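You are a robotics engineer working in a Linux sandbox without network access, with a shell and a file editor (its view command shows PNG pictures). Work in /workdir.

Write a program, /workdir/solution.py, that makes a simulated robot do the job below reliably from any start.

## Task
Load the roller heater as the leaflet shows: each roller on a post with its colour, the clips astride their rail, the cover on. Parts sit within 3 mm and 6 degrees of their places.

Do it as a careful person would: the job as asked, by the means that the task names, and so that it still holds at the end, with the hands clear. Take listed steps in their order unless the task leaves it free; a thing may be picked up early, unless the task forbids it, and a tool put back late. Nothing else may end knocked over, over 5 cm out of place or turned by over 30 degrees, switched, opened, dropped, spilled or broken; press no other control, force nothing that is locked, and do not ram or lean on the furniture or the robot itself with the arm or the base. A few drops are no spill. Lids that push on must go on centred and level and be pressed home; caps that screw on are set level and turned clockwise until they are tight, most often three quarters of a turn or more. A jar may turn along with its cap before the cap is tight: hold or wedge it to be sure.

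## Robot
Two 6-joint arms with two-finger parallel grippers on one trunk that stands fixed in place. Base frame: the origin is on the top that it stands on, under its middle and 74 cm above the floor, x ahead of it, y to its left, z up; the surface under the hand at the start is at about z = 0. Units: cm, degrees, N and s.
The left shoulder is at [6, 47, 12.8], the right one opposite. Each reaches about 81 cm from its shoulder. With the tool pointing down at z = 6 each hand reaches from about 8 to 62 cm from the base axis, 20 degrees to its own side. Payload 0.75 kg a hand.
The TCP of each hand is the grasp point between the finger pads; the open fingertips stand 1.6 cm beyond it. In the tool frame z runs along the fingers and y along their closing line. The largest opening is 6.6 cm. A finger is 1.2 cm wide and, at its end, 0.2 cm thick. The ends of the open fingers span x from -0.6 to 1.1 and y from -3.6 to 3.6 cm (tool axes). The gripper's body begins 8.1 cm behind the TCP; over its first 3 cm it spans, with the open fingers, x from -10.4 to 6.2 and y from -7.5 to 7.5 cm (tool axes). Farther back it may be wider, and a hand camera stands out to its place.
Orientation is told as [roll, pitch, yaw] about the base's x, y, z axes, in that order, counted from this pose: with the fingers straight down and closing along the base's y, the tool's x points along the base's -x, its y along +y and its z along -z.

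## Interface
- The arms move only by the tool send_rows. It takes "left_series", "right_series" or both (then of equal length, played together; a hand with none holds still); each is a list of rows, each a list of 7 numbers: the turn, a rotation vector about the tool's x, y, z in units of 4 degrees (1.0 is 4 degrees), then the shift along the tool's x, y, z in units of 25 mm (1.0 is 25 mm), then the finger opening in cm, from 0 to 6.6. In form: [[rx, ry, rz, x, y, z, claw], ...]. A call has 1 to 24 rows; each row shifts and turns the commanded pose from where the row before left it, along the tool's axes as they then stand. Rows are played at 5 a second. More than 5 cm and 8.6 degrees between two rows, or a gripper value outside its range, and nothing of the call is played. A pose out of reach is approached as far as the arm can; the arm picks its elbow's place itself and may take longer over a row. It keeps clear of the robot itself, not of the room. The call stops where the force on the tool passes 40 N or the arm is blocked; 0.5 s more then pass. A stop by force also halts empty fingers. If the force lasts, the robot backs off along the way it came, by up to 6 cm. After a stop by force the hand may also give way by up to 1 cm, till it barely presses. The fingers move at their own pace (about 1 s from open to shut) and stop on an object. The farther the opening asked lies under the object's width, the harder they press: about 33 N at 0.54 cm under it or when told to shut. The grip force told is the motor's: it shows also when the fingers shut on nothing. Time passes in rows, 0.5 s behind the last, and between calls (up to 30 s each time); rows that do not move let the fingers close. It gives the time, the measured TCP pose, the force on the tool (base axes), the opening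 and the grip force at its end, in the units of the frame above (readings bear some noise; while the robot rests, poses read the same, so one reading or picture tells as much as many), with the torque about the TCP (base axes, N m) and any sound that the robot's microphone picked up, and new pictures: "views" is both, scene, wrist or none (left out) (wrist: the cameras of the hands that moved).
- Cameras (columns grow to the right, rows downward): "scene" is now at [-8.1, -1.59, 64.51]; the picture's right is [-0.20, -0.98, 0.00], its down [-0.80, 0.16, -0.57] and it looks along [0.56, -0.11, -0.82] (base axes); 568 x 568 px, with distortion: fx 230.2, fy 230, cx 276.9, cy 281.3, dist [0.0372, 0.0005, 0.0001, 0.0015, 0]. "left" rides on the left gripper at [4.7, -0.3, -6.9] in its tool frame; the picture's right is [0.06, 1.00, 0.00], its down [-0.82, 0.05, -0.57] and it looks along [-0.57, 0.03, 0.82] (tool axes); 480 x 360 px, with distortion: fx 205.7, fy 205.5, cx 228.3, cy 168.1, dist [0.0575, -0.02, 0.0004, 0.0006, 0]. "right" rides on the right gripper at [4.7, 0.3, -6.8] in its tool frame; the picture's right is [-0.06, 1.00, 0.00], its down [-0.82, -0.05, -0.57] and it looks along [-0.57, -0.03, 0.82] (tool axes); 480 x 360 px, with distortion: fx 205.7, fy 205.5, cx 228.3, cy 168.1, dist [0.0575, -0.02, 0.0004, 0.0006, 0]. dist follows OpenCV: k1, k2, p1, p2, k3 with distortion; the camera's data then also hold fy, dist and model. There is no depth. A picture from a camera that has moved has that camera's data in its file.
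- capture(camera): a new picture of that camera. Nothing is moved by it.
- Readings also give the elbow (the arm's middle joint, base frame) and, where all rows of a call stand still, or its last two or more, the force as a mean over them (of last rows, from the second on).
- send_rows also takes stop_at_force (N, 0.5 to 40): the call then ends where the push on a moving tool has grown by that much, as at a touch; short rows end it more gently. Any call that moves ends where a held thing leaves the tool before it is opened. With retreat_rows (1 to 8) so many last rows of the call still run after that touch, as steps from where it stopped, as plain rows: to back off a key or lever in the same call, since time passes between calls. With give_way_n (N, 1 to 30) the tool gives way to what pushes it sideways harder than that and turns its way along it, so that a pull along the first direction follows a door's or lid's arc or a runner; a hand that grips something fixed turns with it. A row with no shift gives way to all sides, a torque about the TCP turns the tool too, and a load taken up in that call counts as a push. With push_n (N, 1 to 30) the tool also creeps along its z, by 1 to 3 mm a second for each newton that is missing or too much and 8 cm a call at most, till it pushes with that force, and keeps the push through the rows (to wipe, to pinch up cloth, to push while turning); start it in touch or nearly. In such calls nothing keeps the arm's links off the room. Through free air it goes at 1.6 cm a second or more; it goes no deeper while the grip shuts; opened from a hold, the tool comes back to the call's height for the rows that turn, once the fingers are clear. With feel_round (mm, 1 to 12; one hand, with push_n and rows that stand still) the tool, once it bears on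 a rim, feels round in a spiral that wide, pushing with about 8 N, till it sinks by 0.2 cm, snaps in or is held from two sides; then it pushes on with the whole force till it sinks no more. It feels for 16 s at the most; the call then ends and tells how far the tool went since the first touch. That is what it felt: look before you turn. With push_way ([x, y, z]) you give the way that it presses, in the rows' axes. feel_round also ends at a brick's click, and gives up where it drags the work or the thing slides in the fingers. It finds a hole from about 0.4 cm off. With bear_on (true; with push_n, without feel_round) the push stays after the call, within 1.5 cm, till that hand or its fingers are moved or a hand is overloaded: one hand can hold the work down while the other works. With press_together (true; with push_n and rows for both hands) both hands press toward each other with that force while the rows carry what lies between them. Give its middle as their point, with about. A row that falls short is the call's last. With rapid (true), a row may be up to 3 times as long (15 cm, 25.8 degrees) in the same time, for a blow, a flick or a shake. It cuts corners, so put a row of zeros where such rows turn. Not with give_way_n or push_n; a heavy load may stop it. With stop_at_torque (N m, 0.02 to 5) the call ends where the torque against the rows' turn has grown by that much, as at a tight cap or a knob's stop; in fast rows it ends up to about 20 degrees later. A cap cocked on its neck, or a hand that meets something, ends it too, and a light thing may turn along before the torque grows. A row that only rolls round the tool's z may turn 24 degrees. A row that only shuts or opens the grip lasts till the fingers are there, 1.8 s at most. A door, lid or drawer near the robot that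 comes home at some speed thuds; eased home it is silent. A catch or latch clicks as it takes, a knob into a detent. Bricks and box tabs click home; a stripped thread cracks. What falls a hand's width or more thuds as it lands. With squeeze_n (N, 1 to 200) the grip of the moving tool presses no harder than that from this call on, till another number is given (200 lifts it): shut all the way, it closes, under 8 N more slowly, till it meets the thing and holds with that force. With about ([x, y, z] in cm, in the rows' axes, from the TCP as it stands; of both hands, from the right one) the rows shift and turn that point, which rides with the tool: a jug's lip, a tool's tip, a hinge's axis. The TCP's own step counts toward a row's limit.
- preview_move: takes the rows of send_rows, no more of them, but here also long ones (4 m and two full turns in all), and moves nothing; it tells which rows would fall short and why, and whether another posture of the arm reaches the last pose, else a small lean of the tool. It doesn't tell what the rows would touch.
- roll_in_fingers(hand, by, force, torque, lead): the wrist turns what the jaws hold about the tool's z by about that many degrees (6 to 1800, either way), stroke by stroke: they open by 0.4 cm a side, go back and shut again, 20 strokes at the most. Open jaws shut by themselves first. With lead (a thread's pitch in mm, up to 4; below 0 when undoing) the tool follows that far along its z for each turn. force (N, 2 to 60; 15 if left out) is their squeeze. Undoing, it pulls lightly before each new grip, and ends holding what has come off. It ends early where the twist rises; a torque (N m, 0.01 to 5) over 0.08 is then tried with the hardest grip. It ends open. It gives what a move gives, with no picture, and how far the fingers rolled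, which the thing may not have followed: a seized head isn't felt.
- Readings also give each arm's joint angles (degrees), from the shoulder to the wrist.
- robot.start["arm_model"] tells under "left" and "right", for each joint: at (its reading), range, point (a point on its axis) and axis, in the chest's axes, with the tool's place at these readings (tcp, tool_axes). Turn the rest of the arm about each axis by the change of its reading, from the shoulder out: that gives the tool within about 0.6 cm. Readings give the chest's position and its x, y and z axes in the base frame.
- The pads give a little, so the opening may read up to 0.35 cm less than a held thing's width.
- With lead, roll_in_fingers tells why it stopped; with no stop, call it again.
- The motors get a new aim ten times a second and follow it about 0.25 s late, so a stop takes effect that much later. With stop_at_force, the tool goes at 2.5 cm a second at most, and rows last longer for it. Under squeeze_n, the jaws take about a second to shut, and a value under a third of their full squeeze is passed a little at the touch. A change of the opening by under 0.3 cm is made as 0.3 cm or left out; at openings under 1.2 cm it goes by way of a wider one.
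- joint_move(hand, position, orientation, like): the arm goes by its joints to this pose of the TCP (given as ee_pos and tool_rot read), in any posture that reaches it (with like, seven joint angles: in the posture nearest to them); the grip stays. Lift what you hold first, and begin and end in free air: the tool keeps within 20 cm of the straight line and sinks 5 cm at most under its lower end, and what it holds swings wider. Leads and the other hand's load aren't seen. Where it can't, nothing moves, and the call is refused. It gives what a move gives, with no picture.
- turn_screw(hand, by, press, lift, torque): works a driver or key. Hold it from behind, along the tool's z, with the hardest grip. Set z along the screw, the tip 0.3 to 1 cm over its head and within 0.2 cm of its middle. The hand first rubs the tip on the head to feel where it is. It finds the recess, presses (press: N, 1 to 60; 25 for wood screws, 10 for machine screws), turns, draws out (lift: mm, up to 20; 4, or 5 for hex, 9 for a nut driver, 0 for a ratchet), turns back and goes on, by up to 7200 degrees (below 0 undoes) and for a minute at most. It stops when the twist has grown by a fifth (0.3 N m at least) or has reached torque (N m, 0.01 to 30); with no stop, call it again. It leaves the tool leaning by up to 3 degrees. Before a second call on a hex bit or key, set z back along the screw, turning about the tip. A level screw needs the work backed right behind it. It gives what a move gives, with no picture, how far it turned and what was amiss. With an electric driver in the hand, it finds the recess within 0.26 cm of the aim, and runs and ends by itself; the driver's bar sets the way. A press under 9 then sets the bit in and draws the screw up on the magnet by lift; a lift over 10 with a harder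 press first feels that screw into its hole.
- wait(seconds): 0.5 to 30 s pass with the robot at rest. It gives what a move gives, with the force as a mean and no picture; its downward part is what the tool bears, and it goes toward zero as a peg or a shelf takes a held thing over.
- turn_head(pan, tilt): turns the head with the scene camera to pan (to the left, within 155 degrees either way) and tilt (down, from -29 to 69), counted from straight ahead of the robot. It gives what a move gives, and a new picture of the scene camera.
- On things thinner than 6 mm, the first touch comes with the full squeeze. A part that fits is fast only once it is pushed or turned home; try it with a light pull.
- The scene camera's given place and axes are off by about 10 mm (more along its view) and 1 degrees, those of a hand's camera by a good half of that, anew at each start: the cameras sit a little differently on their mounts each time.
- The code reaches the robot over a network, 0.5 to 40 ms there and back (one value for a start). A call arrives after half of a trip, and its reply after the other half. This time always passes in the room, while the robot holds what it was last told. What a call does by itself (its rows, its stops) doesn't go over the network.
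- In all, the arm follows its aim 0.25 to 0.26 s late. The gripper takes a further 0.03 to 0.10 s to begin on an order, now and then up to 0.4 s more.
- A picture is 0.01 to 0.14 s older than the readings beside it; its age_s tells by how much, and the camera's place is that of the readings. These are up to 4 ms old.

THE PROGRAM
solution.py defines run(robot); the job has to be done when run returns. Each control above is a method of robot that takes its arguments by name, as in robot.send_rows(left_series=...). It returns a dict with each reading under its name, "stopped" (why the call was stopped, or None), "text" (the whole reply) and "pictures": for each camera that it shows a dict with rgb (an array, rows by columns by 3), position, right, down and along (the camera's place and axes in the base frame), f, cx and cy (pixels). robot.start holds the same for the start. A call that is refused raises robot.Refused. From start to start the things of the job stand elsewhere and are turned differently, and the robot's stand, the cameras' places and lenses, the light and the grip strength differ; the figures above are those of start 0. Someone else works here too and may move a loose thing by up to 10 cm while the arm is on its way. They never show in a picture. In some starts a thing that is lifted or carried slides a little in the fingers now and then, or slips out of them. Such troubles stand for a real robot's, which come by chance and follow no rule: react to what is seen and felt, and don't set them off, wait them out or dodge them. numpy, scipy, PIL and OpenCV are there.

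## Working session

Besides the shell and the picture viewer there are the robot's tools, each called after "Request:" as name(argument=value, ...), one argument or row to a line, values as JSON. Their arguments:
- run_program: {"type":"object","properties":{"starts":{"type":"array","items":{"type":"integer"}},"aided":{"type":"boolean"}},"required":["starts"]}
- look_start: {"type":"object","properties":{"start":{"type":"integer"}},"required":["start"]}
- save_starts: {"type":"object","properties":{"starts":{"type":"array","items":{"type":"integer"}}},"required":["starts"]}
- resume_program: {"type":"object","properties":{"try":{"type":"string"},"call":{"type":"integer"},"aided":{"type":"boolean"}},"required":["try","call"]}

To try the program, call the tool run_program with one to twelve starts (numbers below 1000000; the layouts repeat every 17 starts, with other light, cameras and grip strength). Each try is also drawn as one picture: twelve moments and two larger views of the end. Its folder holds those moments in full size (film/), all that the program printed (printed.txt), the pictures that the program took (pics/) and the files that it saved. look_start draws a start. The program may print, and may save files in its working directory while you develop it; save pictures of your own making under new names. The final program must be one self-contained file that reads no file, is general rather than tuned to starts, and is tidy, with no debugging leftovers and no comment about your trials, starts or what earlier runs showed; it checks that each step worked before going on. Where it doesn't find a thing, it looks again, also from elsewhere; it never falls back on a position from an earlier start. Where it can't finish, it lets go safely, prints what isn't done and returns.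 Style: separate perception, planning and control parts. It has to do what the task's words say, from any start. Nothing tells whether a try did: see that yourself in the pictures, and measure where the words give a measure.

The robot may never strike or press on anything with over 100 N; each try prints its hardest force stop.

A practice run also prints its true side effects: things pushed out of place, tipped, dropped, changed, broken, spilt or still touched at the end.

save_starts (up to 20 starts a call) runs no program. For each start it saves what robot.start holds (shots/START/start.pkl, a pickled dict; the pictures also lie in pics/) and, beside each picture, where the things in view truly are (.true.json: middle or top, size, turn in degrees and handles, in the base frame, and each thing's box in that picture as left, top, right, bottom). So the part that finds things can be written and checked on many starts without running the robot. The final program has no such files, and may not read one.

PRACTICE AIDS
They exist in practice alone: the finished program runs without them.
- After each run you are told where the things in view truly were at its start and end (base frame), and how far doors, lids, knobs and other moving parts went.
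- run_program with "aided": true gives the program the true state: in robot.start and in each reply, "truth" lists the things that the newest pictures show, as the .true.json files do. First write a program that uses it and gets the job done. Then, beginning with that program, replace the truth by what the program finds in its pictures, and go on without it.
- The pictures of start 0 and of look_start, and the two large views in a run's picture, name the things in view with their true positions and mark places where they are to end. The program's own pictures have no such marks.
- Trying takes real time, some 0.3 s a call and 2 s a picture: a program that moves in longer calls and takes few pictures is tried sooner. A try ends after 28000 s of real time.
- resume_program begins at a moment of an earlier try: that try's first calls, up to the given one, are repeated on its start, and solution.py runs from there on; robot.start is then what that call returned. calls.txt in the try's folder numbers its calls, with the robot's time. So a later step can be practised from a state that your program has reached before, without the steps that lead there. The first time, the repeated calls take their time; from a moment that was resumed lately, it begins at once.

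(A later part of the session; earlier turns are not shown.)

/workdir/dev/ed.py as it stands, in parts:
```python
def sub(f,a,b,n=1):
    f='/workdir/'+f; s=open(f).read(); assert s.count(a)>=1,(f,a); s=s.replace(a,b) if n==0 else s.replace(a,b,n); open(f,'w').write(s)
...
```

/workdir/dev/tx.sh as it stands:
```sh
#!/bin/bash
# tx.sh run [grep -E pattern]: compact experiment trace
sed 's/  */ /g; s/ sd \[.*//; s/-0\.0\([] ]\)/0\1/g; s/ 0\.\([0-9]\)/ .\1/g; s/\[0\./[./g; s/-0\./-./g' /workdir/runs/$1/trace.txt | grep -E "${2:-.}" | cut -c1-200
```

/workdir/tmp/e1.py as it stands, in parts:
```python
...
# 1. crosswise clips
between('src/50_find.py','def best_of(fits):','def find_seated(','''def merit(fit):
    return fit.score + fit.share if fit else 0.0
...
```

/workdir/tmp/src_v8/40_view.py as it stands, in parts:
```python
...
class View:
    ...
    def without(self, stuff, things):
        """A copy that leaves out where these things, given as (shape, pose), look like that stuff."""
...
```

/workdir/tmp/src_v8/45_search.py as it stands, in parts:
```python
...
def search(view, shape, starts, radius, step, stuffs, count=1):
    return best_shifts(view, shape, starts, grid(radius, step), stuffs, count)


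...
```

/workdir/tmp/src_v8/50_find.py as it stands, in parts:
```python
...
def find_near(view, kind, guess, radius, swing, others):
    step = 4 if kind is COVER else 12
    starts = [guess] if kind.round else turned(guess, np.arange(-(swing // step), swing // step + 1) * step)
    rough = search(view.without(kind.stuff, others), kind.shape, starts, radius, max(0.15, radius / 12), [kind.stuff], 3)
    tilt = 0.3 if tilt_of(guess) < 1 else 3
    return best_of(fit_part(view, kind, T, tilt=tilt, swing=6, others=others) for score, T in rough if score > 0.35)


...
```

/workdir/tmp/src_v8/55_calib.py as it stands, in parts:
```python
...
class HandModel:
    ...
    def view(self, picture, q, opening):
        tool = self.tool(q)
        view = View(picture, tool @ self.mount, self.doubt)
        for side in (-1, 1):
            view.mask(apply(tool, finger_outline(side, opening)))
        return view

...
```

```bash
cd /workdir && cat src/90_job.py; cat dev/build.sh; cat dev/trace.py
```

```text
FINGERTIP = np.array([0.3, 0.0, 1.75])
MOST_REPAIRS = 7  # how often a part that doesn't sit home is set right
SIDESTEP = 0.035  # each further try at a clip aims this much farther along the rail, to either side in turn
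DECK_POINTS = np.array(list(itertools.product(np.arange(-13, 13.1, 0.5), np.arange(-7, 7.1, 0.5), [DECK_TOP])))


class Scout:
    """Moves the cameras about to find the heater and the parts, one hand over the table at a time."""

    def __init__(self, robot, table):
        self.robot, self.table, self.out = robot, table, set(HANDS)
        self.arms = {hand: Arm(robot, hand) for hand in HANDS}
        self.models = {hand: arm.model for hand, arm in self.arms.items()}
        self.calibrated, self.heater_lost = False, False

    def park(self, hand):
        arm = self.arms[hand]
        arm.rise(CARRY, FINGERTIP)
        arm.travel(tool_pose((24, 45 * SIDE[hand], 26)))
        self.out.discard(hand)

    def park_both(self):
        for hand in sorted(self.out):
            self.park(hand)

    def take_turn(self, hand):
        for other in self.out - {hand}:
            self.park(other)
        self.out.add(hand)
        return self.arms[hand]

    def look(self, arm):
        view = arm.look()
        if self.calibrated:
            self.table.bare |= looks_like_wood(view, CELLS)
        return view

    def look_from(self, hand, tool):
        arm = self.take_turn(hand)
        arm.opening = FULLY_OPEN
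        arm.travel(tool)
        return self.look(arm)

    # ---- The heater ----

    def locate_heater(self):
        """Find the heater with the head's camera, the hands out of the way."""
        self.park_both()
        for pan, tilt in ((0, 58), (-20, 52), (20, 52), (0, 45)):
            picture = self.robot.turn_head(pan=pan, tilt=tilt)["pictures"]["scene"]
            fit = find_heater(View(picture, read_camera_pose(picture), SCENE_DOUBT), self.table.loaded)
            if fit:
                self.table.heater = on_table(fit.pose)
                return
        raise Setback("the heater is not to be seen")

    def regain_heater(self):
        """Find the heater with the head's camera, then closely with that of an empty hand."""
        self.locate_heater()
        table = self.table
        for hand in (hand for hand in HANDS if not table.hold or hand != table.hold.hand):
            for tool in heater_vantages(self.models[hand], table.heater, 3):
                fit = find_heater(self.look_from(hand, tool), table.loaded, table.heater, 5, 15)
                if fit:
                    table.heater, self.heater_lost = on_table(fit.pose), False
                    return
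        raise Setback("the hands' cameras did not find the heater")

    def calibrate(self):
        """Learn where the cameras sit and how far the joints' readings are off, from views of the heater."""
        table, sightings = self.table, []
        self.locate_heater()
        for hand, arm in self.arms.items():
            arm.model.reset()
            arm.goal = arm.tool
            arm.settle()
            if not arm.model.fit_mount(self.robot.start["pictures"][hand], self.robot.start[hand + "_gripper_width"]):
                arm.model.fit_mount(arm.picture(), arm.width)
        for hand in HANDS:
            for tool in heater_vantages(self.models[hand], table.heater, 6):
                fit = find_heater(self.look_from(hand, tool), table.loaded, table.heater, 7, 15)
                if fit:
                    sightings.append((hand, self.arms[hand].q, fit))
        if min(sum(hand == sighting[0] for sighting in sightings) for hand in HANDS) < 4:
            raise Setback("the hands' cameras did not find the heater")
        table.heater, misses = calibrate(self.models, sightings, table.heater)
        for arm in self.arms.values():
            arm.goal, arm.model.doubt = arm.tool, CAMERA_DOUBT
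        if misses.max() > 5:
            raise Setback("the views of the heater disagree")
        self.calibrated = True

    def sight_heater(self, view, loaded):
        """Make sure that the heater still is where it was. Returns its pose as this view has it."""
        table, was = self.table, self.table.heater
        fit = fit_heater(view, loaded, was) or find_heater(view, loaded, was, 12, 35)
        if not fit:
            self.heater_lost = True
            raise Setback("the heater is not where it was")
        table.heater = on_table(fit.pose)
        if apart(table.heater, was) > 1.5:
            raise Setback("the heater has moved")
        return fit.pose

    # ---- The parts ----

    def note_standing(self, view):
        table = self.table
        for kind in table.missing():
            for place, doubt in find_standing(view.without(kind.stuff, table.things()), kind):
                if not table.on_heater(place[:3, 3]):
                    table.note(Part(kind, place, doubt))

    def examine(self, kind, point):
        """Look from several sides for a part that lies any way up near a point. Returns the views."""
        views = [self.look_from(hand, tool) for hand, tool in stations_round(self.models, point)]
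        things = self.table.things(self.table.loose)
        place = find_fallen([view.without(kind.stuff, things) for view in views], kind, point, things)
        if place is not None:
            self.table.note(Part(kind, place))
        for view in views:
            self.note_standing(view)
        return views

    def best_lead(self, views, examined):
        """The (kind, point) at which most views show a missing part's colour that nothing known explains."""
        table, leads = self.table, []
        for kind, view in itertools.product(table.missing(), views):
            view = view.without(kind.stuff, table.things(table.loose))
            leads += [(kind, point) for floor in (FOOT, AMONG_POSTS) for point in find_stains(view, kind, floor)
                      if table.on_heater(point) == (floor == AMONG_POSTS)
                      and all(np.linalg.norm(point - other) > 2.5 for other in examined)]
        return max(leads, key=lambda lead: sum(np.linalg.norm(lead[1] - point) < 3 for _, point in leads), default=None)

    def survey(self):
        """Look over the table, first where a part was lost, until every part that is still needed is known."""
        table, examined = self.table, []
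        lost, table.lost = table.lost, None
        views = self.examine(*lost) if lost else []
        for stations in ([], *survey_rounds(self.models)):
            for hand, tool in stations:
                if table.missing():
                    views.append(self.look_from(hand, tool))
                    self.note_standing(views[-1])
            for _ in range(3):
                lead = self.best_lead(views[-8:], examined)
                if lead:
                    examined.append(lead[1])
                    self.examine(*lead)

    def sight_part(self, arm, part, radius, swing):
        """Look at a loose part again and make sure that it still is where it was."""
        view, was = self.look(arm), part.place
        fit = find_part(view, part.kind, was, radius, swing, self.table.things())
        if not fit:
            self.table.lose(part.kind, was)
            self.note_standing(view)
            raise Setback(f"a {part.kind.name} is not where it was")
        part.seen_at(right_way_up([view], part.kind, fit.pose, 0.6))
        change = inverse(was) @ part.place
        if apart(part.place, was) > 1.0 or change[2, 2] < 0.9 or not part.kind.round and abs(change[0, 0]) < 0.8:
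            raise Setback(f"a {part.kind.name} has moved")

    def sight_hold(self, arm, hold):
        """Look at the part in the hand. Returns the view with that part masked, or None if it isn't recognised."""
        view, was, kind = self.look(arm), hold.grasp, hold.kind
        if arm.width < 0.4:
            raise Setback(f"the {kind.name} has slipped out of the hand")
        fit = find_held(view, kind, arm.tool, was, self.table.things())
        if not fit or abs(arm.width - was.width) > 0.4:
            hold.held_by(was._replace(makeshift=True))
            return None
        hold.held_by(was._replace(tool=inverse(fit.pose) @ arm.tool))
        if differ(hold.grasp.tool, was.tool, 0.8, 8):
            raise Setback(f"the {kind.name} has shifted in the hand")
        view.mask(apply(fit.pose, kind.shape.points[kind.shape.stuff != CLEAR]), convex=True)
        return view

    def sight_seated(self, arm, move):
        """How the part sits in the frame of its seat, or None if it isn't to be seen there."""
        table, kind, view = self.table, move.part.kind, self.look(arm)
        fit = kind is not COVER and fit_heater(view, table.loaded | {move.slot}, table.heater)
        heater = fit.pose if fit else table.heater
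        fit = find_seated(view, kind, heater @ move.place, [(heater_shape(table.loaded), heater)])
        if not fit and kind is not COVER:
            self.sight_heater(view, table.loaded)
        return inverse(heater @ move.place) @ fit.pose if fit else None


class Job:
    """Moves the parts one by one, and takes stock after every step.

    unchecked   the move whose part may be on its seat but has not been seen there yet
    felt        how high over its seat that part was felt to stop
    attempt     the tool pose that the present step is meant to reach
    faults      what is amiss with parts that could not be set right, by slot
    """

    def __init__(self, robot):
        self.table, self.troubles = Table(), (Setback, robot.Refused, ValueError)
        self.scout = Scout(robot, self.table)
        self.planner = Planner(self.scout.models, self.table)
        self.unchecked, self.felt, self.attempt = None, np.inf, None
        self.repairs, self.faults = Counter(), {}

    # ---- Picking ----

    def grip(self, arm, kind, grasp, place):
        """Come down on a part and close the fingers on it."""
        if arm.lower(place @ grasp.tool, grasp.pinch, way_up=way_up(place @ grasp.tool)) > 0.6:
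            raise Setback(f"the fingers did not get down to the {kind.name}")
        arm.set_fingers(0.0)
        if abs(arm.width - grasp.width) > 0.4:
            raise Setback(f"the fingers missed the {kind.name}")
        self.table.hold, self.table.lost = Hold(kind, arm.hand, grasp, place), None

    def lift(self, arm, hold):
        place = arm.tool @ hold.place
        arm.rise(aloft(hold.kind, place)[2, 3], hold.foot)

    def pick(self, arm, move):
        part, grasp, kind = move.part, move.grasp, move.part.kind
        tool = self.attempt = part.place @ move.pick_turn @ grasp.tool
        over = kind.span(part.place)[1] + 1.0 - apply(tool, FINGERTIP)[2]
        rise = max(CARRY + 1 - apply(tool, FINGERTIP)[2], over + 2)
        arm.opening = grasp.width + PICK_MARGIN
        if tilt_of(tool) > 150:
            arm.travel(roomy(arm.hand, drawn_back(tool, rise)), grasp.pinch)
            self.scout.sight_part(arm, part, 2.0, 12)
        hover = shifted(part.place @ move.pick_turn @ grasp.tool, over * way_up(tool))
        arm.travel(shifted(hover, (rise - over) * Z), grasp.pinch)
        arm.lower(hover, grasp.pinch, within=0.4)
        self.scout.sight_part(arm, part, 1.2, 0)
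        self.table.lose(kind, part.place)
        self.grip(arm, kind, grasp, part.place @ move.pick_turn)
        if kind is CLIP and self.table.on_heater(part.middle):
            self.draw_off(arm, self.table.hold)
        else:
            self.lift(arm, self.table.hold)

    # ---- Placing ----

    def let_go(self, arm, margin):
        self.table.hold = None
        arm.set_fingers(arm.width + margin)
        arm.rise(max(CARRY + 1, apply(arm.tool, FINGERTIP)[2] + 4.5), FINGERTIP)

    def put_down(self, arm, hold, place):
        """Put the held part down on the table."""
        self.attempt = place @ hold.grasp.tool
        arm.travel(aloft(hold.kind, place) @ hold.grasp.tool, hold.foot)
        self.scout.sight_hold(arm, hold)
        arm.lower(shifted(place, 0.6 * Z) @ hold.grasp.tool, hold.foot)
        height = arm.press(shifted(place, -0.6 * Z) @ hold.grasp.tool, hold.foot, 4) - 0.6
        arm.relax()
        if height > FOOT + 0.7:
            raise Setback(f"something is in the way where the {hold.kind.name} is to be put down")
        self.table.note(Part(hold.kind, arm.tool @ hold.place))
        self.let_go(arm, PICK_MARGIN)

    def aim(self, arm, hold, place):
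        """Look at the held part and at the heater. Returns the tool's pose with the part in that place."""
        view = self.scout.sight_hold(arm, hold)
        if not view:
            raise Setback(f"the {hold.kind.name} is not in the hand as it should be")
        if hold.kind is COVER:
            view.unveil(apply(self.table.heater, DECK_POINTS))
        return self.scout.sight_heater(view, self.table.loaded) @ place @ hold.grasp.tool

    def come_over(self, arm, hold, place):
        """Bring the held part down to a look's distance over its post, rail or deck. Returns the aim from there."""
        home = self.aim(arm, hold, place)
        if hold.kind is CLIP:
            arm.lock(shifted(home, 1.3 * Z), hold.foot)
        arm.lower(shifted(home, (hold.kind.entry + 1.1) * Z), hold.foot, within=0.4)
        return self.aim(arm, hold, place)

    def touch_down(self, arm, hold, home):
        """Go down the rest of the way. A clip stays where its teeth first meet the rail, so it needs the most care."""
        if hold.kind is CLIP:
            arm.lock(arm.tool, hold.foot)
            arm.creep(shifted(home, (CLIP.entry - 0.25) * Z), hold.foot)
        else:
            for height in (0.6, 0.25):
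                arm.lower(shifted(home, (hold.kind.entry + height) * Z), hold.foot, within=0.25)

    def enter(self, arm, hold, place):
        """Bring the held part from above onto its post, rail or deck. Returns the tool's pose with the part home."""
        kind = hold.kind
        for _ in range(4):
            home = self.come_over(arm, hold, place)
            if np.linalg.norm(arm.miss(home, hold.foot)[:2]) < 0.3:
                self.touch_down(arm, hold, home)
                if self.press_to(arm, home, max(kind.entry - 0.9, 0.1), kind.resistance) < 0.35:
                    return home
                arm.relax()
            arm.rise(place[2, 3] + kind.entry + 3, hold.foot)
        raise Setback(f"the {kind.name} does not go into its place")

    def press_to(self, arm, home, height, force):
        """Press the held part down to that height over its seat. Returns the height left."""
        return arm.press(shifted(home, height * Z), self.table.hold.foot, min(force, FIRM))

    def press_home(self, arm, hold, home, extra):
        """Press the held part down until it takes that much more force than it took to slide, and let go."""
        if hold.kind is CLIP:  # it slides in the fingers until their tips bear on its shoulders
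            home = shifted(home, (CLIP_SHOULDER - apply(hold.grasp.tool, [TIP_NEAR, TIP_FAR])[:, 2].min()) * Z)
        self.press_to(arm, home, 0.12, FIRM)
        self.felt = self.press_to(arm, home, -0.8, max(arm.pushes) + extra) - 0.8
        arm.relax()
        self.let_go(arm, RELEASE_MARGIN)

    def seat(self, arm, hold, move):
        seat = self.table.heater @ move.place
        self.attempt = seat @ hold.grasp.tool
        arm.travel(aloft(hold.kind, seat) @ hold.grasp.tool, hold.foot)
        self.unchecked, self.felt = move, np.inf
        tries = self.repairs[move.slot] if hold.kind is CLIP else 0
        home = self.enter(arm, hold, move.place @ upright(0, SIDESTEP * tries * (-1) ** tries))
        self.press_home(arm, hold, home, 6)

    def draw_off(self, arm, hold):
        """Take the held clip off the rail again: once its teeth stand on a divider, no push brings it home."""
        clear = shifted(arm.tool, (DECK_TOP + CLIP.entry + 0.6 - apply(arm.tool, hold.foot)[2]) * Z)
        if arm.rock_up(clear, hold.foot, self.table.heater[:3, 0]) > 0.5:
            raise Setback("the clip does not come off its rail")
        self.unchecked = None
        self.lift(arm, hold)

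    def look_at_seat(self, arm, move):
        """How the part sits, seen from over its seat or else from along the fingers' line; None if it isn't there."""
        tool = self.table.heater @ move.place @ move.grasp.tool
        if apart(arm.tool, tool) < 2 and arm.opening > move.grasp.width:
            sits = self.scout.sight_seated(arm, move)
            if sits is not None:
                return sits
        arm.opening = move.grasp.width + RELEASE_MARGIN
        arm.travel(drawn_back(tool, 7.5), move.grasp.pinch)
        return self.scout.sight_seated(arm, move)

    def check_seated(self, move):
        """See that the part that was put in last sits home, and set it right if it doesn't."""
        arm, table, kind = self.scout.take_turn(move.hand), self.table, move.part.kind
        sits, seat = self.look_at_seat(arm, move), table.heater @ move.place
        if sits is None:
            self.unchecked = None
            table.lose(kind, seat)
            raise Setback(f"the {kind.name} is not on its seat")
        self.faults.pop(move.slot, None)
        high, lean = (0.65, 3 * kind.lean) if abs(self.felt) < 0.22 else (0.25, kind.lean)
        if sits[2, 3] > high or tilt_of(sits) > lean:
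            self.faults[move.slot] = f"is {sits[2, 3]:.1f} cm high and tilted by {tilt_of(sits):.0f} degrees"
        if move.slot not in self.faults or self.repairs[move.slot] == MOST_REPAIRS:
            table.loaded, self.unchecked = table.loaded | {move.slot}, None
            return
        self.repairs[move.slot] += 1
        if kind is COVER:
            table.loose, self.unchecked = [Part(kind, seat @ sits)], None
            return
        x, y, z = apply(sits, kind.shape.middle) - kind.shape.middle
        self.grip(arm, kind, move.grasp, seat @ upright(x, y, min(z, max(self.felt, 0))))
        if kind is CLIP:
            self.draw_off(arm, table.hold)
        else:
            self.press_home(arm, table.hold, seat @ move.grasp.tool, 12)

    # ---- The whole job ----

    def engaged(self, arm, hold):
        """Whether the held part is on its post or rail already."""
        if not self.unchecked:
            return False
        x, y, z = apply(inverse(self.table.heater @ self.unchecked.place) @ arm.tool, hold.foot)
        return np.hypot(x, y) < 1.0 and z < hold.kind.entry - 0.55

    def recover(self):
        """Find out whether a hand still holds its part, and bring the hands up to where they can move freely."""
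        for hand in sorted(self.scout.out):
            arm, hold = self.scout.arms[hand], self.table.hold
            if hold and hold.hand == hand:
                arm.set_fingers(0.0)
                if arm.width < 0.4:
                    self.table.lose(hold.kind, arm.tool @ hold.place, 15)
                elif not self.engaged(arm, hold):
                    self.unchecked = None
                    self.lift(arm, hold)
                    arm.settle()
                    continue
            if arm.opening == 0:
                self.let_go(arm, RELEASE_MARGIN)
            arm.rise(CARRY + 1, FINGERTIP)
            arm.settle()

    def move_a_part(self):
        """Pick up the next part, or place the one that is held."""
        table, move = self.table, self.planner.next_move()
        if not move and not table.hold:
            table.loose = []
            raise Setback("no hand can bring the next part to its place")
        arm = self.scout.take_turn(move.hand if move else table.hold.hand)
        if not table.hold:
            self.pick(arm, move)
        elif move and move.slot is not None:
            self.seat(arm, table.hold, move)
        else:
            self.put_down(arm, table.hold, move.place if move else table.hold.origin)

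    def advance(self):
        """Take the next step."""
        table, scout = self.table, self.scout
        if not scout.calibrated:
            scout.calibrate()
        elif scout.heater_lost:
            scout.regain_heater()
        elif self.unchecked:
            self.check_seated(self.unchecked)
        elif not table.hold and table.missing() and (table.lost or not table.candidates()):
            scout.survey()
            if not table.candidates():
                raise Setback("not found: " + ", ".join(kind.name for kind in table.missing()))
        else:
            self.move_a_part()

    def work(self):
        """Take steps until the heater is loaded or the steps lead nowhere."""
        setbacks, steps, shaken = Counter(), 0, False
        while self.table.open_slots() and steps < 50 and max(setbacks.values(), default=0) < 5:
            done, steps, self.attempt = len(self.table.loaded), steps + 1, None
            try:
                if shaken:
                    self.recover()
                    shaken = False
                self.advance()
            except self.troubles as setback:
                print(setback)
                setbacks[str(setback)] += 1
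                self.table.mishaps += [] if self.attempt is None else [self.attempt]
                shaken = True
            if len(self.table.loaded) > done:
                setbacks, steps = Counter(), 0

    def wind_up(self):
        """Put down what is still held, take the hands clear, and tell what isn't done."""
        for _ in range(4):
            try:
                self.recover()
                hold = self.table.hold
                if hold:
                    self.put_down(self.scout.take_turn(hold.hand), hold, hold.origin)
                self.scout.park_both()
                break
            except self.troubles as setback:
                print(setback)
        for kind, count in self.table.needed().items():
            print(f"not done: {count} x {kind.name} not in place")
        for slot, fault in self.faults.items():
            print(f"not done: a {SLOTS[slot][0].name} {fault}")


def run(robot):
    job = Job(robot)
    try:
        job.work()
    finally:
        job.wind_up()
#!/bin/bash
cd /workdir; cat src/*.py > solution.py; [ "$1" = final ] || cat dev/trace.py >> solution.py; python3 -c "exec(open('solution.py').read())" && wc -l solution.py


# ---- dev tracing (not part of the final file) ----
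import pickle as _pk, traceback as _tb, time as _time
_OUT = []
_CALLS = []
def _log(*a): _OUT.append('%4d ' % len(_CALLS) + ' '.join(str(x) for x in a))
def _r(v, n=2): return '[' + ' '.join('%.*f' % (n, x) for x in np.ravel(v)) + ']'
def _tw(T): x = to_twist(T); return _r(np.degrees(x[:3]), 1) + _r(x[3:])
class _Proxy:
    def __init__(s, r): s._r = r; s.start = r.start; s.Refused = r.Refused; s.last = r.start; s.truth = r.start.get('truth')
    def __getattr__(s, name):
        def call(**kw):
            try: rep = getattr(s._r, name)(**kw)
            except s.Refused as e:
                _log('REFUSED', name, e); _CALLS.append((name, kw, str(e))); raise
            _CALLS.append((name, kw, _strip(rep))); s.last = rep
            if rep.get('pictures') and rep.get('truth'): s.truth = rep['truth']
            if rep.get('stopped'): _log('STOPPED', rep['stopped'])
            return rep
        return call
def _strip(rep):
    out = {k: v for k, v in rep.items() if k not in ('arm_model',)}
    out['pictures'] = {c: {k: v for k, v in p.items() if k != 'rgb'} for c, p in (rep.get('pictures') or {}).items()}
    return out
def _wrap(owner, name, after=None, before=None):
    f = owner[name] if isinstance(owner, dict) else getattr(owner, name, None)
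    if f is None: return
    def g(*a, **k):
        if before: before(*a, **k)
        out = f(*a, **k)
        if after: after(out, *a, **k)
        return out
    if isinstance(owner, dict): owner[name] = g
    else: setattr(owner, name, g)
_FITS = []
def _fitlog(what, fit, guess):
    if fit is None: return _log('   ', what, 'NONE')
    _FITS.append((len(_CALLS), what, fit)) if globals().get('_KEEP') else None
    _log('   ', what, '%d/%d' % (fit.support, fit.expected), 's%.2f' % getattr(fit, 'score', 0), 'at', _r(fit.pose[:3, 3]), 'yaw %.1f tilt %.1f' % (yaw_of(fit.pose), tilt_of(fit.pose)),
         'd', _tw(inverse(guess) @ fit.pose) if guess is not None else '', 'sd', _r(np.sqrt(np.diag(fit.covariance)[3:])))
_depth = [0]
def _nested(name, label):
    f = globals()[name]
    def g(*a, **k):
        _depth[0] += 1
        try: out = f(*a, **k)
        finally: _depth[0] -= 1
        if not _depth[0]: label(out, *a, **k)
        return out
    globals()[name] = g
_nested('fit_part', lambda o, v, kind, guess, *a, **k: _fitlog('fit ' + kind.name, o, guess))
_nested('find_part', lambda o, v, kind, guess, *a, **k: _fitlog('find ' + kind.name, o, guess))
_nested('find_seated', lambda o, v, kind, guess, *a, **k: _fitlog('fit ' + kind.name, o, guess))
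_nested('fit_heater', lambda o, v, l, guess, *a, **k: _fitlog('fit heater', o, guess))
_nested('find_heater', lambda o, v, l, near=None, *a, **k: _fitlog('find heater', o, near))
_nested('find_standing', lambda o, v, kind: o and _log('    standing', kind.name, *[_r(T[:2, 3], 1) + '%.2f' % d for T, d in o]))
_nested('find_held', lambda o, v, kind, tool, grasp, *a: _fitlog('held ' + kind.name, o, tool @ inverse(grasp.tool)))
_nested('find_fallen', lambda o, v, kind, near, *a: _log('    fallen', kind.name, len(v), 'near', _r(near, 1), None if o is None else (_r(apply(o, kind.shape.middle)), 'z', _r(o[:3, 2]), 'x', _r(o[:3, 0]))))
_G = globals()
_wrap(_G, 'calibrate', lambda o, m, *a: _log('CALIB', _r(o[1], 1), [_r(x.offsets, 1) for x in m.values()]))
_wrap(Planner, 'next_move', lambda m, *a, **k: _log('PLAN', m and (m.hand, m.part.kind.name, 'held' if isinstance(m.part, Hold) else _r(m.part.middle, 1), 'grasp', [g is m.grasp for g in m.part.grasps].index(True), 'pitch %.0f' % (180 - tilt_of(m.grasp.tool)), 'slot', m.slot, _r(m.place[:3, 3], 1), 'tilt %.0f' % tilt_of(m.place), 'cost %.1f' % m.cost)))
_wrap(Arm, 'follow', lambda o, s, goals, point: _log('      go', s.hand[0], _r(apply(s.tool, point)), 'miss', _r(np.degrees(to_twist(s.goal @ inverse(s.tool))[:3]), 1), _r(s.miss(s.goal, point)), 'b%.1f' % (s.bias[0, 1] + s.heading[1] * s.bias[1, 1]), 'P%.1f' % s.pushes[-1] if s.strain.any() else '', 'L' + _r((s.q - s.locked)[s.COARSE]) if s.locked is not None else '', 'F', _r(s.force, 0), 'w', s.width))
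_wrap(Arm, 'lower', lambda o, s, goal, point, within=.15, **k: o < within or _log('    lowered', o, 'miss', _r(s.miss(goal, point))))
_wrap(Scout, 'sight_seated', lambda o, s, arm, m: _log('  SITS', m.slot, o is not None and _tw(o)))
_wrap(Arm, 'press', lambda o, s, goal, point, f, **k: _log('    pressed to %.0f N, left %.2f' % (f, o), 'miss', _r(s.miss(goal, point)[:2]), 'push %.0f max %.0f' % (s.pushes[-1], max(s.pushes))))
_wrap(Arm, 'set_fingers', lambda o, s, op, **k: _log('    fingers', op, '->', s.width))
_wrap(Setback, '__init__', lambda o, s, m='': _log('SETBACK', m))
for _n in ('pick', 'seat', 'put_down', 'survey', 'park', 'locate_heater', 'recover', 'examine', 'check_seated'):
    for _c in (Job, Scout): _wrap(_c, _n, before=lambda *a, _n=_n, **k: _log(' ', _n.upper()))
def print(*a): _log("PRINT", *a) if not str(a[0]).startswith("calls") else __builtins__["print"](*a) if isinstance(__builtins__, dict) else __builtins__.print(*a)
def _restore(job):
    import base64, zlib
    st = _pk.loads(zlib.decompress(base64.b64decode(_STATE)))
    for h, a in job.scout.arms.items():
        for k, v in st[h].items(): setattr(a, k, v)
        for k, v in st[h + 'm'].items(): setattr(a.model, k, v)
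    t = job.table; t.heater, t.loaded, t.bare = st['heater'], st['loaded'], st['bare']
    t.loose = [Part(KINDS[k], p, d) for k, p, d in st['loose']]
    if st['hold']:
        k, h, g, o = st['hold']; t.hold = Hold(KINDS[k], h, Grasp(*g), o)
    if st.get('lost'): t.lost = KINDS[st['lost'][0]], st['lost'][1]
    job.scout.out, job.scout.calibrated = st['out'], True
def _prestart(robot):
    if '_STATE' in _G:
        robot.start = dict(robot.start); robot.start['pictures'] = {h: dict(right=X, down=Y, along=Z, position=0 * X) for h in HANDS}
        _wrap(Job, '__init__', lambda o, s, *a: _restore(s))
_run = run
def run(robot):
    p = _Proxy(robot); t0 = _time.process_time(); _prestart(p)
    try: _run(p)
    except Exception:
        _log(_tb.format_exc()); print(_tb.format_exc()[-600:])
    finally:
        _log('END t', p.last.get('time_s'), 'cpu %.0f' % (_time.process_time() - t0))
        if not globals().get('_KEEP'):
            open('trace.txt', 'w').write('\n'.join(_OUT) + '\n')
            _pk.dump((_strip(robot.start) | {'arm_model': None}, _CALLS), open('calls.pkl', 'wb'))
            print('calls', len(_CALLS), '|', ' | '.join(l.strip()[:90] for l in _OUT if 'SETBACK' in l)[-700:])
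_TRUTH = [None]
def _true_rel(job, hold, move):
    T = _TRUTH[0].truth
    if not T: return
    h = [t for t in T if 'heater' in t['name']]
    seat = job.table.heater @ move.place
    c = [t for t in T if 'clip' in t['name'] and np.hypot(*(np.array(t['centre'][:2]) - seat[:2, 3])) < 1.6]
    if h and c:
        H = upright(*h[0]['centre'][:2], 0, h[0]['yaw'])
        _log('    TRUE', 'heater', h[0]['centre'], h[0]['yaw'], 'clip', c[0]['centre'], c[0]['yaw'], 'rel', _r(apply(inverse(H @ move.place), c[0]['centre'])))
_wrap(_Proxy, '__init__', lambda o, s, r: _TRUTH.__setitem__(0, s))
_wrap(Job, 'aim', lambda o, s, arm, hold, place: hold.kind is CLIP and (_log('    AIM foot in seat', _r(-arm.miss(o, hold.foot) @ (s.table.heater @ place)[:3, :3]), 'sidestep', _r(place[:3, 3] - s.unchecked.place[:3, 3])), _true_rel(s, hold, s.unchecked)))
_wrap(Scout, 'sight_seated', lambda o, s, arm, m: m.part.kind is CLIP and _true_rel(s, None, m))
```

```bash
cd /workdir && python3 - <<'E'
import sys; sys.path.insert(0,'dev')
from ed import *
sub('src/50_find.py','''    rough = search(view.without(kind.stuff, others), kind.shape, starts, radius, max(0.15, radius / 12), [kind.stuff], 3)
''','''    apart_from_others = view.without(kind.stuff, others)
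    rough = search(apart_from_others, kind.shape, starts, radius, max(0.15, radius / 12), [kind.stuff], 3)
''')
E
awk 'length>120{print FILENAME": "FNR}' src/*.py; dev/build.sh
```

```text
2216 solution.py
```

Request:
run_program(
  starts=[94,98,95,101,88,89],
)

```text
start 94: the program ran to its end; ended at 1047 s after 846 calls; force stops 0; side effects: none; picture: runs/038_start94/film.png
truly, at the start (base frame, cm): roller heater middle [24.3, -14.8, 4.8], turned 9.0 degrees; large roller middle [47.7, 24.7, 3.7], turned -102.0 degrees; large roller middle [27.3, 3.9, 3.1], turned 96.0 degrees; large roller middle [27.9, 19.7, 3.7], turned -7.0 degrees; large roller middle [28.1, 28.4, 3.7], turned -102.0 degrees; medium roller middle [46.0, 16.4, 3.7], turned -102.0 degrees; medium roller middle [37.5, 26.9, 3.7], turned -102.0 degrees; medium roller middle [31.5, -1.5, 3.1], turned 16.0 degrees; small roller middle [43.7, 10.1, 3.7], turned -129.0 degrees; small roller middle [42.6, 21.7, 3.7], turned -98.0 degrees; small roller middle [40.0, 0.6, 3.1], turned -27.0 degrees; roller clip middle [24.1, -31.8, 2.5], turned -125.0 degrees; roller clip middle [32.0, -37.5, 2.5], turned -153.0 degrees; roller clip middle [19.2, -54.2, 1.9], turned -88.0 degrees; roller clip middle [24.9, -41.9, 2.5], turned -11.0 degrees; clear roller cover middle [43.4, -42.5, 5.7], turned -90.0 degrees
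truly, at the end (base frame, cm): roller heater middle [24.4, -14.7, 4.8], turned 9.0 degrees; large roller middle [18.7, -12.1, 8.1], turned -156.0 degrees; large roller middle [13.8, -12.9, 8.1], turned 66.0 degrees; large roller middle [23.7, -11.3, 8.1], turned 5.0 degrees; large roller middle [28.6, -10.5, 8.1], turned -130.0 degrees; medium roller middle [18.4, -19.6, 8.1], turned 180.0 degrees; medium roller middle [22.0, -18.9, 8.1], turned -112.0 degrees; medium roller middle [14.6, -20.1, 8.1], turned 42.0 degrees; small roller middle [31.6, -17.3, 8.1], turned 130.0 degrees; small roller middle [25.5, -18.3, 8.1], turned 161.0 degrees; small roller middle [28.5, -17.8, 8.1], turned -27.0 degrees; roller clip middle [33.9, -8.5, 6.9], turned 9.0 degrees; roller clip middle [35.4, -17.4, 6.9], turned 10.0 degrees; roller clip middle [35.0, -14.3, 6.9], turned 9.0 degrees; roller clip middle [34.4, -11.4, 6.9], turned 10.0 degrees; clear roller cover middle [24.4, -14.7, 9.4], turned -171.0 degrees
calls 846 | 178 SETBACK the left arm stopped short: stopped in row 7 (left hand): the held thing left

start 98: the program ran to its end; ended at 797 s after 728 calls; force stops 0; side effects: none; picture: runs/038_start98/film.png
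truly, at the start (base frame, cm): roller heater middle [32.7, 0.8, 4.8], turned 148.0 degrees; large roller middle [46.1, 33.2, 3.7], turned -39.0 degrees; large roller middle [40.3, 22.5, 3.7], turned 7.0 degrees; large roller middle [32.8, 29.0, 3.7], turned -90.0 degrees; large roller middle [26.3, 36.5, 3.7], turned -90.0 degrees; medium roller middle [49.4, 26.3, 3.7], turned 44.0 degrees; medium roller middle [35.8, 37.0, 3.7], turned -90.0 degrees; medium roller middle [24.3, 18.0, 3.7], turned -179.0 degrees; small roller middle [40.8, 40.3, 3.7], turned -95.0 degrees; small roller middle [47.0, 18.6, 3.7], turned 167.0 degrees; small roller middle [23.3, 26.2, 3.7], turned -173.0 degrees; roller clip middle [25.7, -26.4, 2.5], turned -2.0 degrees; roller clip middle [33.3, -21.5, 2.5], turned 4.0 degrees; roller clip middle [26.9, -33.9, 2.5], turned -94.0 degrees; roller clip middle [23.9, -42.9, 2.5], turned -45.0 degrees; clear roller cover middle [43.4, -32.5, 5.7], turned -90.0 degrees
truly, at the end (base frame, cm): roller heater middle [32.7, 0.8, 4.8], turned 148.0 degrees; large roller middle [35.2, -4.9, 8.1], turned -49.0 degrees; large roller middle [31.0, -2.3, 8.1], turned -47.0 degrees; large roller middle [26.7, 0.4, 8.1], turned -84.0 degrees; large roller middle [39.5, -7.6, 8.1], turned 149.0 degrees; medium roller middle [40.5, 0.3, 8.1], turned 11.0 degrees; medium roller middle [43.7, -1.7, 8.1], turned -136.0 degrees; medium roller middle [37.2, 2.4, 8.1], turned 158.0 degrees; small roller middle [34.3, 4.3, 8.1], turned -116.0 degrees; small roller middle [29.1, 7.6, 8.1], turned 152.0 degrees; small roller middle [31.7, 5.9, 8.1], turned 164.0 degrees; roller clip middle [26.3, 10.2, 6.9], turned -32.0 degrees; roller clip middle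 [21.5, 2.6, 6.9], turned -33.0 degrees; roller clip middle [23.1, 5.2, 6.9], turned -34.0 degrees; roller clip middle [24.7, 7.7, 7.0], turned -34.0 degrees; clear roller cover middle [32.8, 0.9, 9.4], turned -32.0 degrees
calls 728 | 501 SETBACK a clip has moved | 504 SETBACK a clip has moved

start 95: the program ran to its end; ended at 751 s after 686 calls; force stops 0; side effects: none; picture: runs/038_start95/film.png
truly, at the start (base frame, cm): roller heater middle [30.2, 1.6, 4.8], turned -8.0 degrees; large roller middle [43.3, 37.4, 3.7], turned -42.0 degrees; large roller middle [33.6, 22.6, 3.7], turned -46.0 degrees; large roller middle [32.8, 29.0, 3.7], turned -90.0 degrees; large roller middle [26.3, 36.5, 3.7], turned -90.0 degrees; medium roller middle [45.1, 25.7, 3.7], turned -139.0 degrees; medium roller middle [35.8, 37.0, 3.7], turned -90.0 degrees; medium roller middle [23.3, 20.9, 3.7], turned -53.0 degrees; small roller middle [50.4, 43.4, 3.1], turned 75.0 degrees; small roller middle [44.9, 31.9, 3.7], turned 80.0 degrees; small roller middle [28.2, 25.9, 3.7], turned -108.0 degrees; roller clip middle [32.4, -23.0, 2.5], turned 100.0 degrees; roller clip middle [41.5, -13.7, 1.9], turned 147.0 degrees; roller clip middle [26.8, -35.5, 2.5], turned -90.0 degrees; roller clip middle [18.4, -43.4, 1.9], turned -9.0 degrees; clear roller cover middle [43.4, -32.5, 5.7], turned -90.0 degrees
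truly, at the end (base frame, cm): roller heater middle [30.2, 1.5, 4.8], turned -8.0 degrees; large roller middle [35.5, 4.2, 8.1], turned 30.0 degrees; large roller middle [30.5, 5.1, 8.1], turned -94.0 degrees; large roller middle [25.6, 5.8, 8.1], turned -119.0 degrees; large roller middle [20.6, 6.5, 8.1], turned -158.0 degrees; medium roller middle [23.0, -1.2, 8.1], turned -88.0 degrees; medium roller middle [19.2, -0.7, 8.1], turned -180.0 degrees; medium roller middle [26.7, -1.8, 8.1], turned -62.0 degrees; small roller middle [30.2, -2.3, 8.1], turned 67.0 degrees; small roller middle [36.3, -3.2, 8.1], turned 52.0 degrees; small roller middle [33.3, -2.8, 8.1], turned -100.0 degrees; roller clip middle [39.8, -4.4, 6.9], turned 172.0 degrees; roller clip middle [40.3, -1.4, 6.9], turned 172.0 degrees; roller clip middle [40.7, 1.5, 6.9], turned -8.0 degrees; roller clip middle [41.2, 4.5, 6.9], turned 172.0 degrees; clear roller cover middle [30.2, 1.5, 9.4], turned 172.0 degrees
calls 686 | 521 SETBACK a clip has moved

start 101: the program ran to its end; ended at 744 s after 672 calls; force stops 0; side effects: none; picture: runs/038_start101/film.png
truly, at the start (base frame, cm): roller heater middle [30.2, -9.9, 4.8], turned -94.0 degrees; large roller middle [43.5, 24.3, 3.7], turned 23.0 degrees; large roller middle [40.6, 8.5, 3.7], turned 5.0 degrees; large roller middle [31.6, 16.4, 3.7], turned 72.0 degrees; large roller middle [26.3, 26.5, 3.7], turned -90.0 degrees; medium roller middle [24.5, 21.4, 3.7], turned 117.0 degrees; medium roller middle [35.8, 27.0, 3.7], turned -90.0 degrees; medium roller middle [23.7, 15.1, 3.7], turned -77.0 degrees; small roller middle [49.6, 9.2, 3.7], turned 80.0 degrees; small roller middle [42.0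, 15.9, 3.7], turned 147.0 degrees; small roller middle [35.9, 11.3, 3.7], turned 165.0 degrees; roller clip middle [32.0, -35.7, 2.5], turned 108.0 degrees; roller clip middle [32.0, -40.7, 2.5], turned -94.0 degrees; roller clip middle [25.2, -47.6, 2.5], turned 111.0 degrees; roller clip middle [24.5, -53.3, 2.5], turned -77.0 degrees; clear roller cover middle [42.7, -42.3, 5.7], turned -93.0 degrees
truly, at the end (base frame, cm): roller heater middle [30.2, -9.8, 4.8], turned -93.0 degrees; large roller middle [33.6, -9.8, 8.1], turned -16.0 degrees; large roller middle [33.4, -14.7, 8.1], turned -39.0 degrees; large roller middle [33.9, -4.8, 8.1], turned 86.0 degrees; large roller middle [34.2, 0.2, 8.1], turned -77.0 degrees; medium roller middle [26.6, -6.6, 8.1], turned 131.0 degrees; medium roller middle [27.0, 0.9, 8.1], turned -64.0 degrees; medium roller middle [26.8, -2.8, 8.1], turned -111.0 degrees; small roller middle [26.3, -10.0, 8.1], turned -15.0 degrees; small roller middle [26.2, -13.2, 8.1], turned 118.0 degrees; small roller middle [26.0, -16.3, 8.1], turned 165.0 degrees; roller clip middle [28.1, -20.1, 7.0], turned 86.0 degrees; roller clip middle [31.1, -20.3, 7.0], turned -94.0 degrees; roller clip middle [34.0, -20.4, 6.9], turned 87.0 degrees; roller clip middle [25.2, -19.9, 7.0], turned -94.0 degrees; clear roller cover middle [30.2, -9.8, 9.4], turned -93.0 degrees
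calls 672 | 424 SETBACK a clip has moved

start 88: the program ran to its end; ended at 1110 s after 912 calls; force stops 0; side effects: none; picture: runs/038_start88/film.png
truly, at the start (base frame, cm): roller heater middle [28.3, -3.4, 4.8], turned 165.0 degrees; large roller middle [46.7, 39.6, 3.7], turned -176.0 degrees; large roller middle [39.8, 21.0, 3.7], turned -90.0 degrees; large roller middle [34.1, 19.9, 3.7], turned -67.0 degrees; large roller middle [26.3, 36.5, 3.7], turned -90.0 degrees; medium roller middle [26.5, 30.6, 3.7], turned -104.0 degrees; medium roller middle [35.8, 37.0, 3.7], turned -90.0 degrees; medium roller middle [24.0, 24.2, 3.7], turned -59.0 degrees; small roller middle [48.0, 24.2, 3.7], turned 74.0 degrees; small roller middle [41.4, 39.8, 3.7], turned 180.0 degrees; small roller middle [37.4, 11.4, 3.1], turned 135.0 degrees; roller clip middle [24.3, -26.9, 2.5], turned 29.0 degrees; roller clip middle [30.4, -25.5, 2.5], turned -29.0 degrees; roller clip middle [26.1, -37.4, 2.5], turned -106.0 degrees; roller clip middle [23.0, -44.4, 2.5], turned -140.0 degrees; clear roller cover middle [42.3, -33.2, 5.7], turned -93.0 degrees
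truly, at the end (base frame, cm): roller heater middle [28.1, -4.3, 4.8], turned 169.0 degrees; large roller middle [27.6, -7.7, 8.1], turned 141.0 degrees; large roller middle [37.5, -9.7, 8.1], turned 161.0 degrees; large roller middle [32.5, -8.7, 8.1], turned -58.0 degrees; large roller middle [22.8, -6.8, 8.1], turned -80.0 degrees; medium roller middle [35.5, -1.8, 8.1], turned -65.0 degrees; medium roller middle [39.2, -2.7, 8.1], turned -131.0 degrees; medium roller middle [31.8, -1.2, 8.1], turned -46.0 degrees; small roller middle [22.3, 0.7, 8.1], turned 36.0 degrees; small roller middle [25.4, 0.1, 8.1], turned 139.0 degrees; small roller middle [28.4, -0.5, 8.1], turned 174.0 degrees; roller clip middle [18.2, -0.7, 6.9], turned -11.0 degrees; roller clip middle [17.6, -3.6, 7.0], turned -12.0 degrees; roller clip middle [18.8, 2.2, 6.9], turned -11.0 degrees; roller clip middle [17.1, -6.4, 7.1], turned 169.0 degrees; clear roller cover middle [28.1, -4.3, 9.4], turned 169.0 degrees
calls 912 |

start 89: the program ran to its end; ended at 753 s after 672 calls; force stops 0; side effects: none; picture: runs/038_start89/film.png
truly, at the start (base frame, cm): roller heater middle [26.2, -2.2, 4.8], turned -8.0 degrees; large roller middle [46.3, 37.0, 3.7], turned -90.0 degrees; large roller middle [38.7, 23.3, 3.7], turned -136.0 degrees; large roller middle [32.6, 26.3, 3.7], turned 5.0 degrees; large roller middle [26.3, 36.5, 3.7], turned -90.0 degrees; medium roller middle [46.9, 31.8, 3.7], turned 138.0 degrees; medium roller middle [35.8, 37.0, 3.7], turned -90.0 degrees; medium roller middle [26.3, 21.0, 3.7], turned -90.0 degrees; small roller middle [49.6, 20.1, 3.7], turned -39.0 degrees; small roller middle [40.9, 35.7, 3.7], turned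 107.0 degrees; small roller middle [27.4, 28.9, 3.7], turned 151.0 degrees; roller clip middle [37.8, -16.8, 1.9], turned 109.0 degrees; roller clip middle [30.0, -25.6, 2.5], turned -95.0 degrees; roller clip middle [25.8, -38.2, 2.5], turned -92.0 degrees; roller clip middle [25.7, -44.2, 2.5], turned -92.0 degrees; clear roller cover middle [42.5, -35.7, 5.7], turned -92.0 degrees
truly, at the end (base frame, cm): roller heater middle [26.2, -2.2, 4.8], turned -8.0 degrees; large roller middle [31.4, 0.6, 8.1], turned -78.0 degrees; large roller middle [16.5, 2.7, 8.1], turned 165.0 degrees; large roller middle [21.5, 1.9, 8.1], turned 18.0 degrees; large roller middle [26.4, 1.3, 8.1], turned -139.0 degrees; medium roller middle [19.0, -5.1, 8.1], turned 172.0 degrees; medium roller middle [22.7, -5.6, 8.1], turned -128.0 degrees; medium roller middle [15.1, -4.6, 8.1], turned -119.0 degrees; small roller middle [26.1, -6.1, 8.1], turned -69.0 degrees; small roller middle [32.3, -6.9, 8.1], turned 105.0 degrees; small roller middle [29.3, -6.4, 8.1], turned 155.0 degrees; roller clip middle [35.9, -8.0, 7.0], turned 172.0 degrees; roller clip middle [36.7, -2.1, 6.9], turned -8.0 degrees; roller clip middle [37.1, 0.9, 6.9], turned -7.0 degrees; roller clip middle [36.3, -5.0, 6.9], turned -7.0 degrees; clear roller cover middle [26.1, -2.2, 9.4], turned 172.0 degrees
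calls 672 | 543 SETBACK a clip has moved
```

```bash
cd /workdir && ls runs/038_start88 runs/038_start88/film | head -50; dev/tx.sh 038_start88 'PLAN|SETB|STOP|REFUS|SITS|AIM|pressed|PRINT' | tail -70
```

```text
runs/038_start88:
calls.pkl
calls.txt
film
film.png
pics
printed.txt
solution.py
trace.txt

runs/038_start88/film:
00_0s.png
01_33s.png
02_72s.png
03_142s.png
04_196s.png
05_276s.png
06_378s.png
07_518s.png
08_672s.png
09_829s.png
10_974s.png
11_1110s.png
 445 pressed to 7 N, left .06 miss [-.06 .00] push 0 max 0
 451 pressed to 26 N, left .11 miss [-.08 -.02] push 3 max 3
 454 pressed to 9 N, left .75 miss [-.04 .02] push 11 max 11
 458 SITS 9 [.1 -.6 .0][.02 .02 .04]
 458 PLAN ('right', 'clip', '[26.2 -37.3 2.1]', 'grasp', 0, 'pitch 0', 'slot', 10, '[10.4 -4.5 5.0]', 'tilt 0', 'cost 2.7')
 473 PLAN ('right', 'clip', 'held', 'grasp', 0, 'pitch 0', 'slot', 10, '[10.4 -4.5 5.0]', 'tilt 0', 'cost 2.6')
 475 AIM foot in seat [-.03 .42 8.77] sidestep [.00 .00 .00]
 480 AIM foot in seat [.05 .07 3.53] sidestep [.00 .00 .00]
 500 pressed to 26 N, left .07 miss [.02 .04] push 7 max 7
 505 pressed to 26 N, left .04 miss [.04 .01] push 7 max 7
 509 pressed to 13 N, left .70 miss [.00 .00] push 14 max 14
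 513 SITS 10 [-.6 -1.1 0][.01 -.05 .19]
 513 PLAN ('right', 'clip', '[24.3 -27.1 2.4]', 'grasp', 1, 'pitch 8', 'slot', 11, '[10.4 -1.5 5.0]', 'tilt 0', 'cost 2.5')
 527 PLAN ('right', 'clip', 'held', 'grasp', 0, 'pitch 8', 'slot', 11, '[10.4 -1.5 5.0]', 'tilt 0', 'cost 2.1')
 529 AIM foot in seat [.13 .02 8.90] sidestep [.00 .00 .00]
 534 AIM foot in seat [-.02 .25 3.60] sidestep [.00 .00 .00]
 553 pressed to 26 N, left .04 miss [-.01 -.00] push 10 max 10
 559 pressed to 26 N, left -.02 miss [.02 .06] push 11 max 11
 563 pressed to 17 N, left .80 miss [.01 .07] push 19 max 19
 567 SITS 11 [.3 1.2 -.2][-.04 -.09 .41]
 567 PLAN ('right', 'clip', '[30.3 -25.6 2.4]', 'grasp', 1, 'pitch 8', 'slot', 12, '[10.4 1.5 5.0]', 'tilt 0', 'cost 2.6')
 581 PLAN ('right', 'clip', 'held', 'grasp', 0, 'pitch 8', 'slot', 12, '[10.4 1.5 5.0]', 'tilt 0', 'cost 1.2')
 583 AIM foot in seat [.04 .16 8.90] sidestep [.00 .00 .00]
 588 AIM foot in seat [.00 .10 3.59] sidestep [.00 .00 .00]
 603 pressed to 26 N, left .07 miss [-.00 .02] push 9 max 9
 608 pressed to 26 N, left -.02 miss [.01 .06] push 8 max 10
 612 pressed to 16 N, left .77 miss [.00 .05] push 17 max 17
 616 SITS 12 [-.9 -1.4 -.5][.03 -.11 .41]
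 616 PLAN ('right', 'clip', '[22.9 -44.4 2.4]', 'grasp', 2, 'pitch 16', 'slot', 13, '[10.4 4.5 5.0]', 'tilt 0', 'cost 4.8')
 630 PLAN ('right', 'clip', 'held', 'grasp', 0, 'pitch 16', 'slot', 13, '[10.4 4.5 5.0]', 'tilt 0', 'cost 1.4')
 632 AIM foot in seat [-.00 .13 8.91] sidestep [.00 .00 .00]
 637 AIM foot in seat [.03 .08 3.65] sidestep [.00 .00 .00]
 657 pressed to 26 N, left .04 miss [.01 .09] push 13 max 13
 666 pressed to 26 N, left .39 miss [-.01 -.01] push 27 max 27
 666 pressed to 26 N, left 1.31 miss [-.01 -.01] push 27 max 27
 670 SITS 13 [-2.3 -1.2 .8][.03 -.19 .81]
 686 PLAN ('right', 'clip', 'held', 'grasp', 0, 'pitch 16', 'slot', 13, '[10.4 4.5 5.0]', 'tilt 0', 'cost 1.4')
 688 AIM foot in seat [-.07 .84 9.11] sidestep [.00 .04 .00]
 693 AIM foot in seat [.04 .11 3.65] sidestep [.00 .04 .00]
 710 pressed to 26 N, left .00 miss [.01 .12] push 13 max 14
 718 pressed to 26 N, left .47 miss [.00 .06] push 26 max 26
 718 pressed to 26 N, left 1.39 miss [.00 .06] push 26 max 26
 722 SITS 13 [-3.3 -.8 1.0][-.02 -.31 .91]
 738 PLAN ('right', 'clip', 'held', 'grasp', 0, 'pitch 16', 'slot', 13, '[10.4 4.5 5.0]', 'tilt 0', 'cost 1.4')
 740 AIM foot in seat [.16 .24 8.84] sidestep [.00 -.07 .00]
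 746 AIM foot in seat [-.00 -.00 3.13] sidestep [.00 -.07 .00]
 759 pressed to 26 N, left -.10 miss [.02 .17] push 12 max 13
 767 pressed to 26 N, left .30 miss [-.03 -.03] push 24 max 24
 767 pressed to 26 N, left 1.22 miss [-.03 -.03] push 24 max 24
 771 SITS 13 [-6.1 -.4 -.2][.00 -.29 .73]
 788 PLAN ('right', 'clip', 'held', 'grasp', 0, 'pitch 16', 'slot', 13, '[10.4 4.5 5.0]', 'tilt 0', 'cost 1.4')
 790 AIM foot in seat [.00 .60 8.90] sidestep [.00 .11 .00]
 796 AIM foot in seat [-.10 -.03 3.09] sidestep [.00 .11 .00]
 810 pressed to 26 N, left -.18 miss [.03 .17] push 10 max 12
 820 pressed to 26 N, left .28 miss [-.00 -.03] push 28 max 28
 820 pressed to 26 N, left 1.20 miss [-.00 -.03] push 28 max 28
 824 SITS 13 [-2.5 -.4 -.1][.01 -.21 .68]
 840 PLAN ('right', 'clip', 'held', 'grasp', 0, 'pitch 16', 'slot', 13, '[10.4 4.5 5.0]', 'tilt 0', 'cost 1.4')
 842 AIM foot in seat [-.10 .61 9.13] sidestep [.00 -.14 .00]
 847 AIM foot in seat [-.05 .13 3.58] sidestep [.00 -.14 .00]
 866 pressed to 26 N, left .09 miss [.00 .17] push 11 max 13
 871 pressed to 26 N, left .10 miss [-.02 .03] push 12 max 13
 875 pressed to 19 N, left .86 miss [-.01 .06] push 20 max 20
 879 SITS 13 [-5.2 -.2 .3][.01 -.07 .49]
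 879 PLAN ('right', 'cover', '[42.2 -33.6 9.6]', 'grasp', 0, 'pitch 0', 'slot', 14, '[.0 .0 4.3]', 'tilt 0', 'cost 1.4')
 892 PLAN ('right', 'cover', 'held', 'grasp', 0, 'pitch 0', 'slot', 14, '[.0 .0 4.3]', 'tilt 0', 'cost 1.2')
 904 pressed to 7 N, left -.16 miss [.03 .00] push 1 max 2
 904 pressed to 26 N, left -.18 miss [.03 .00] push 1 max 2
 906 pressed to 8 N, left .68 miss [-.00 -.00] push 9 max 9
 910 SITS 14 [-.4 -.3 0][.05 -.07 -.11]
```

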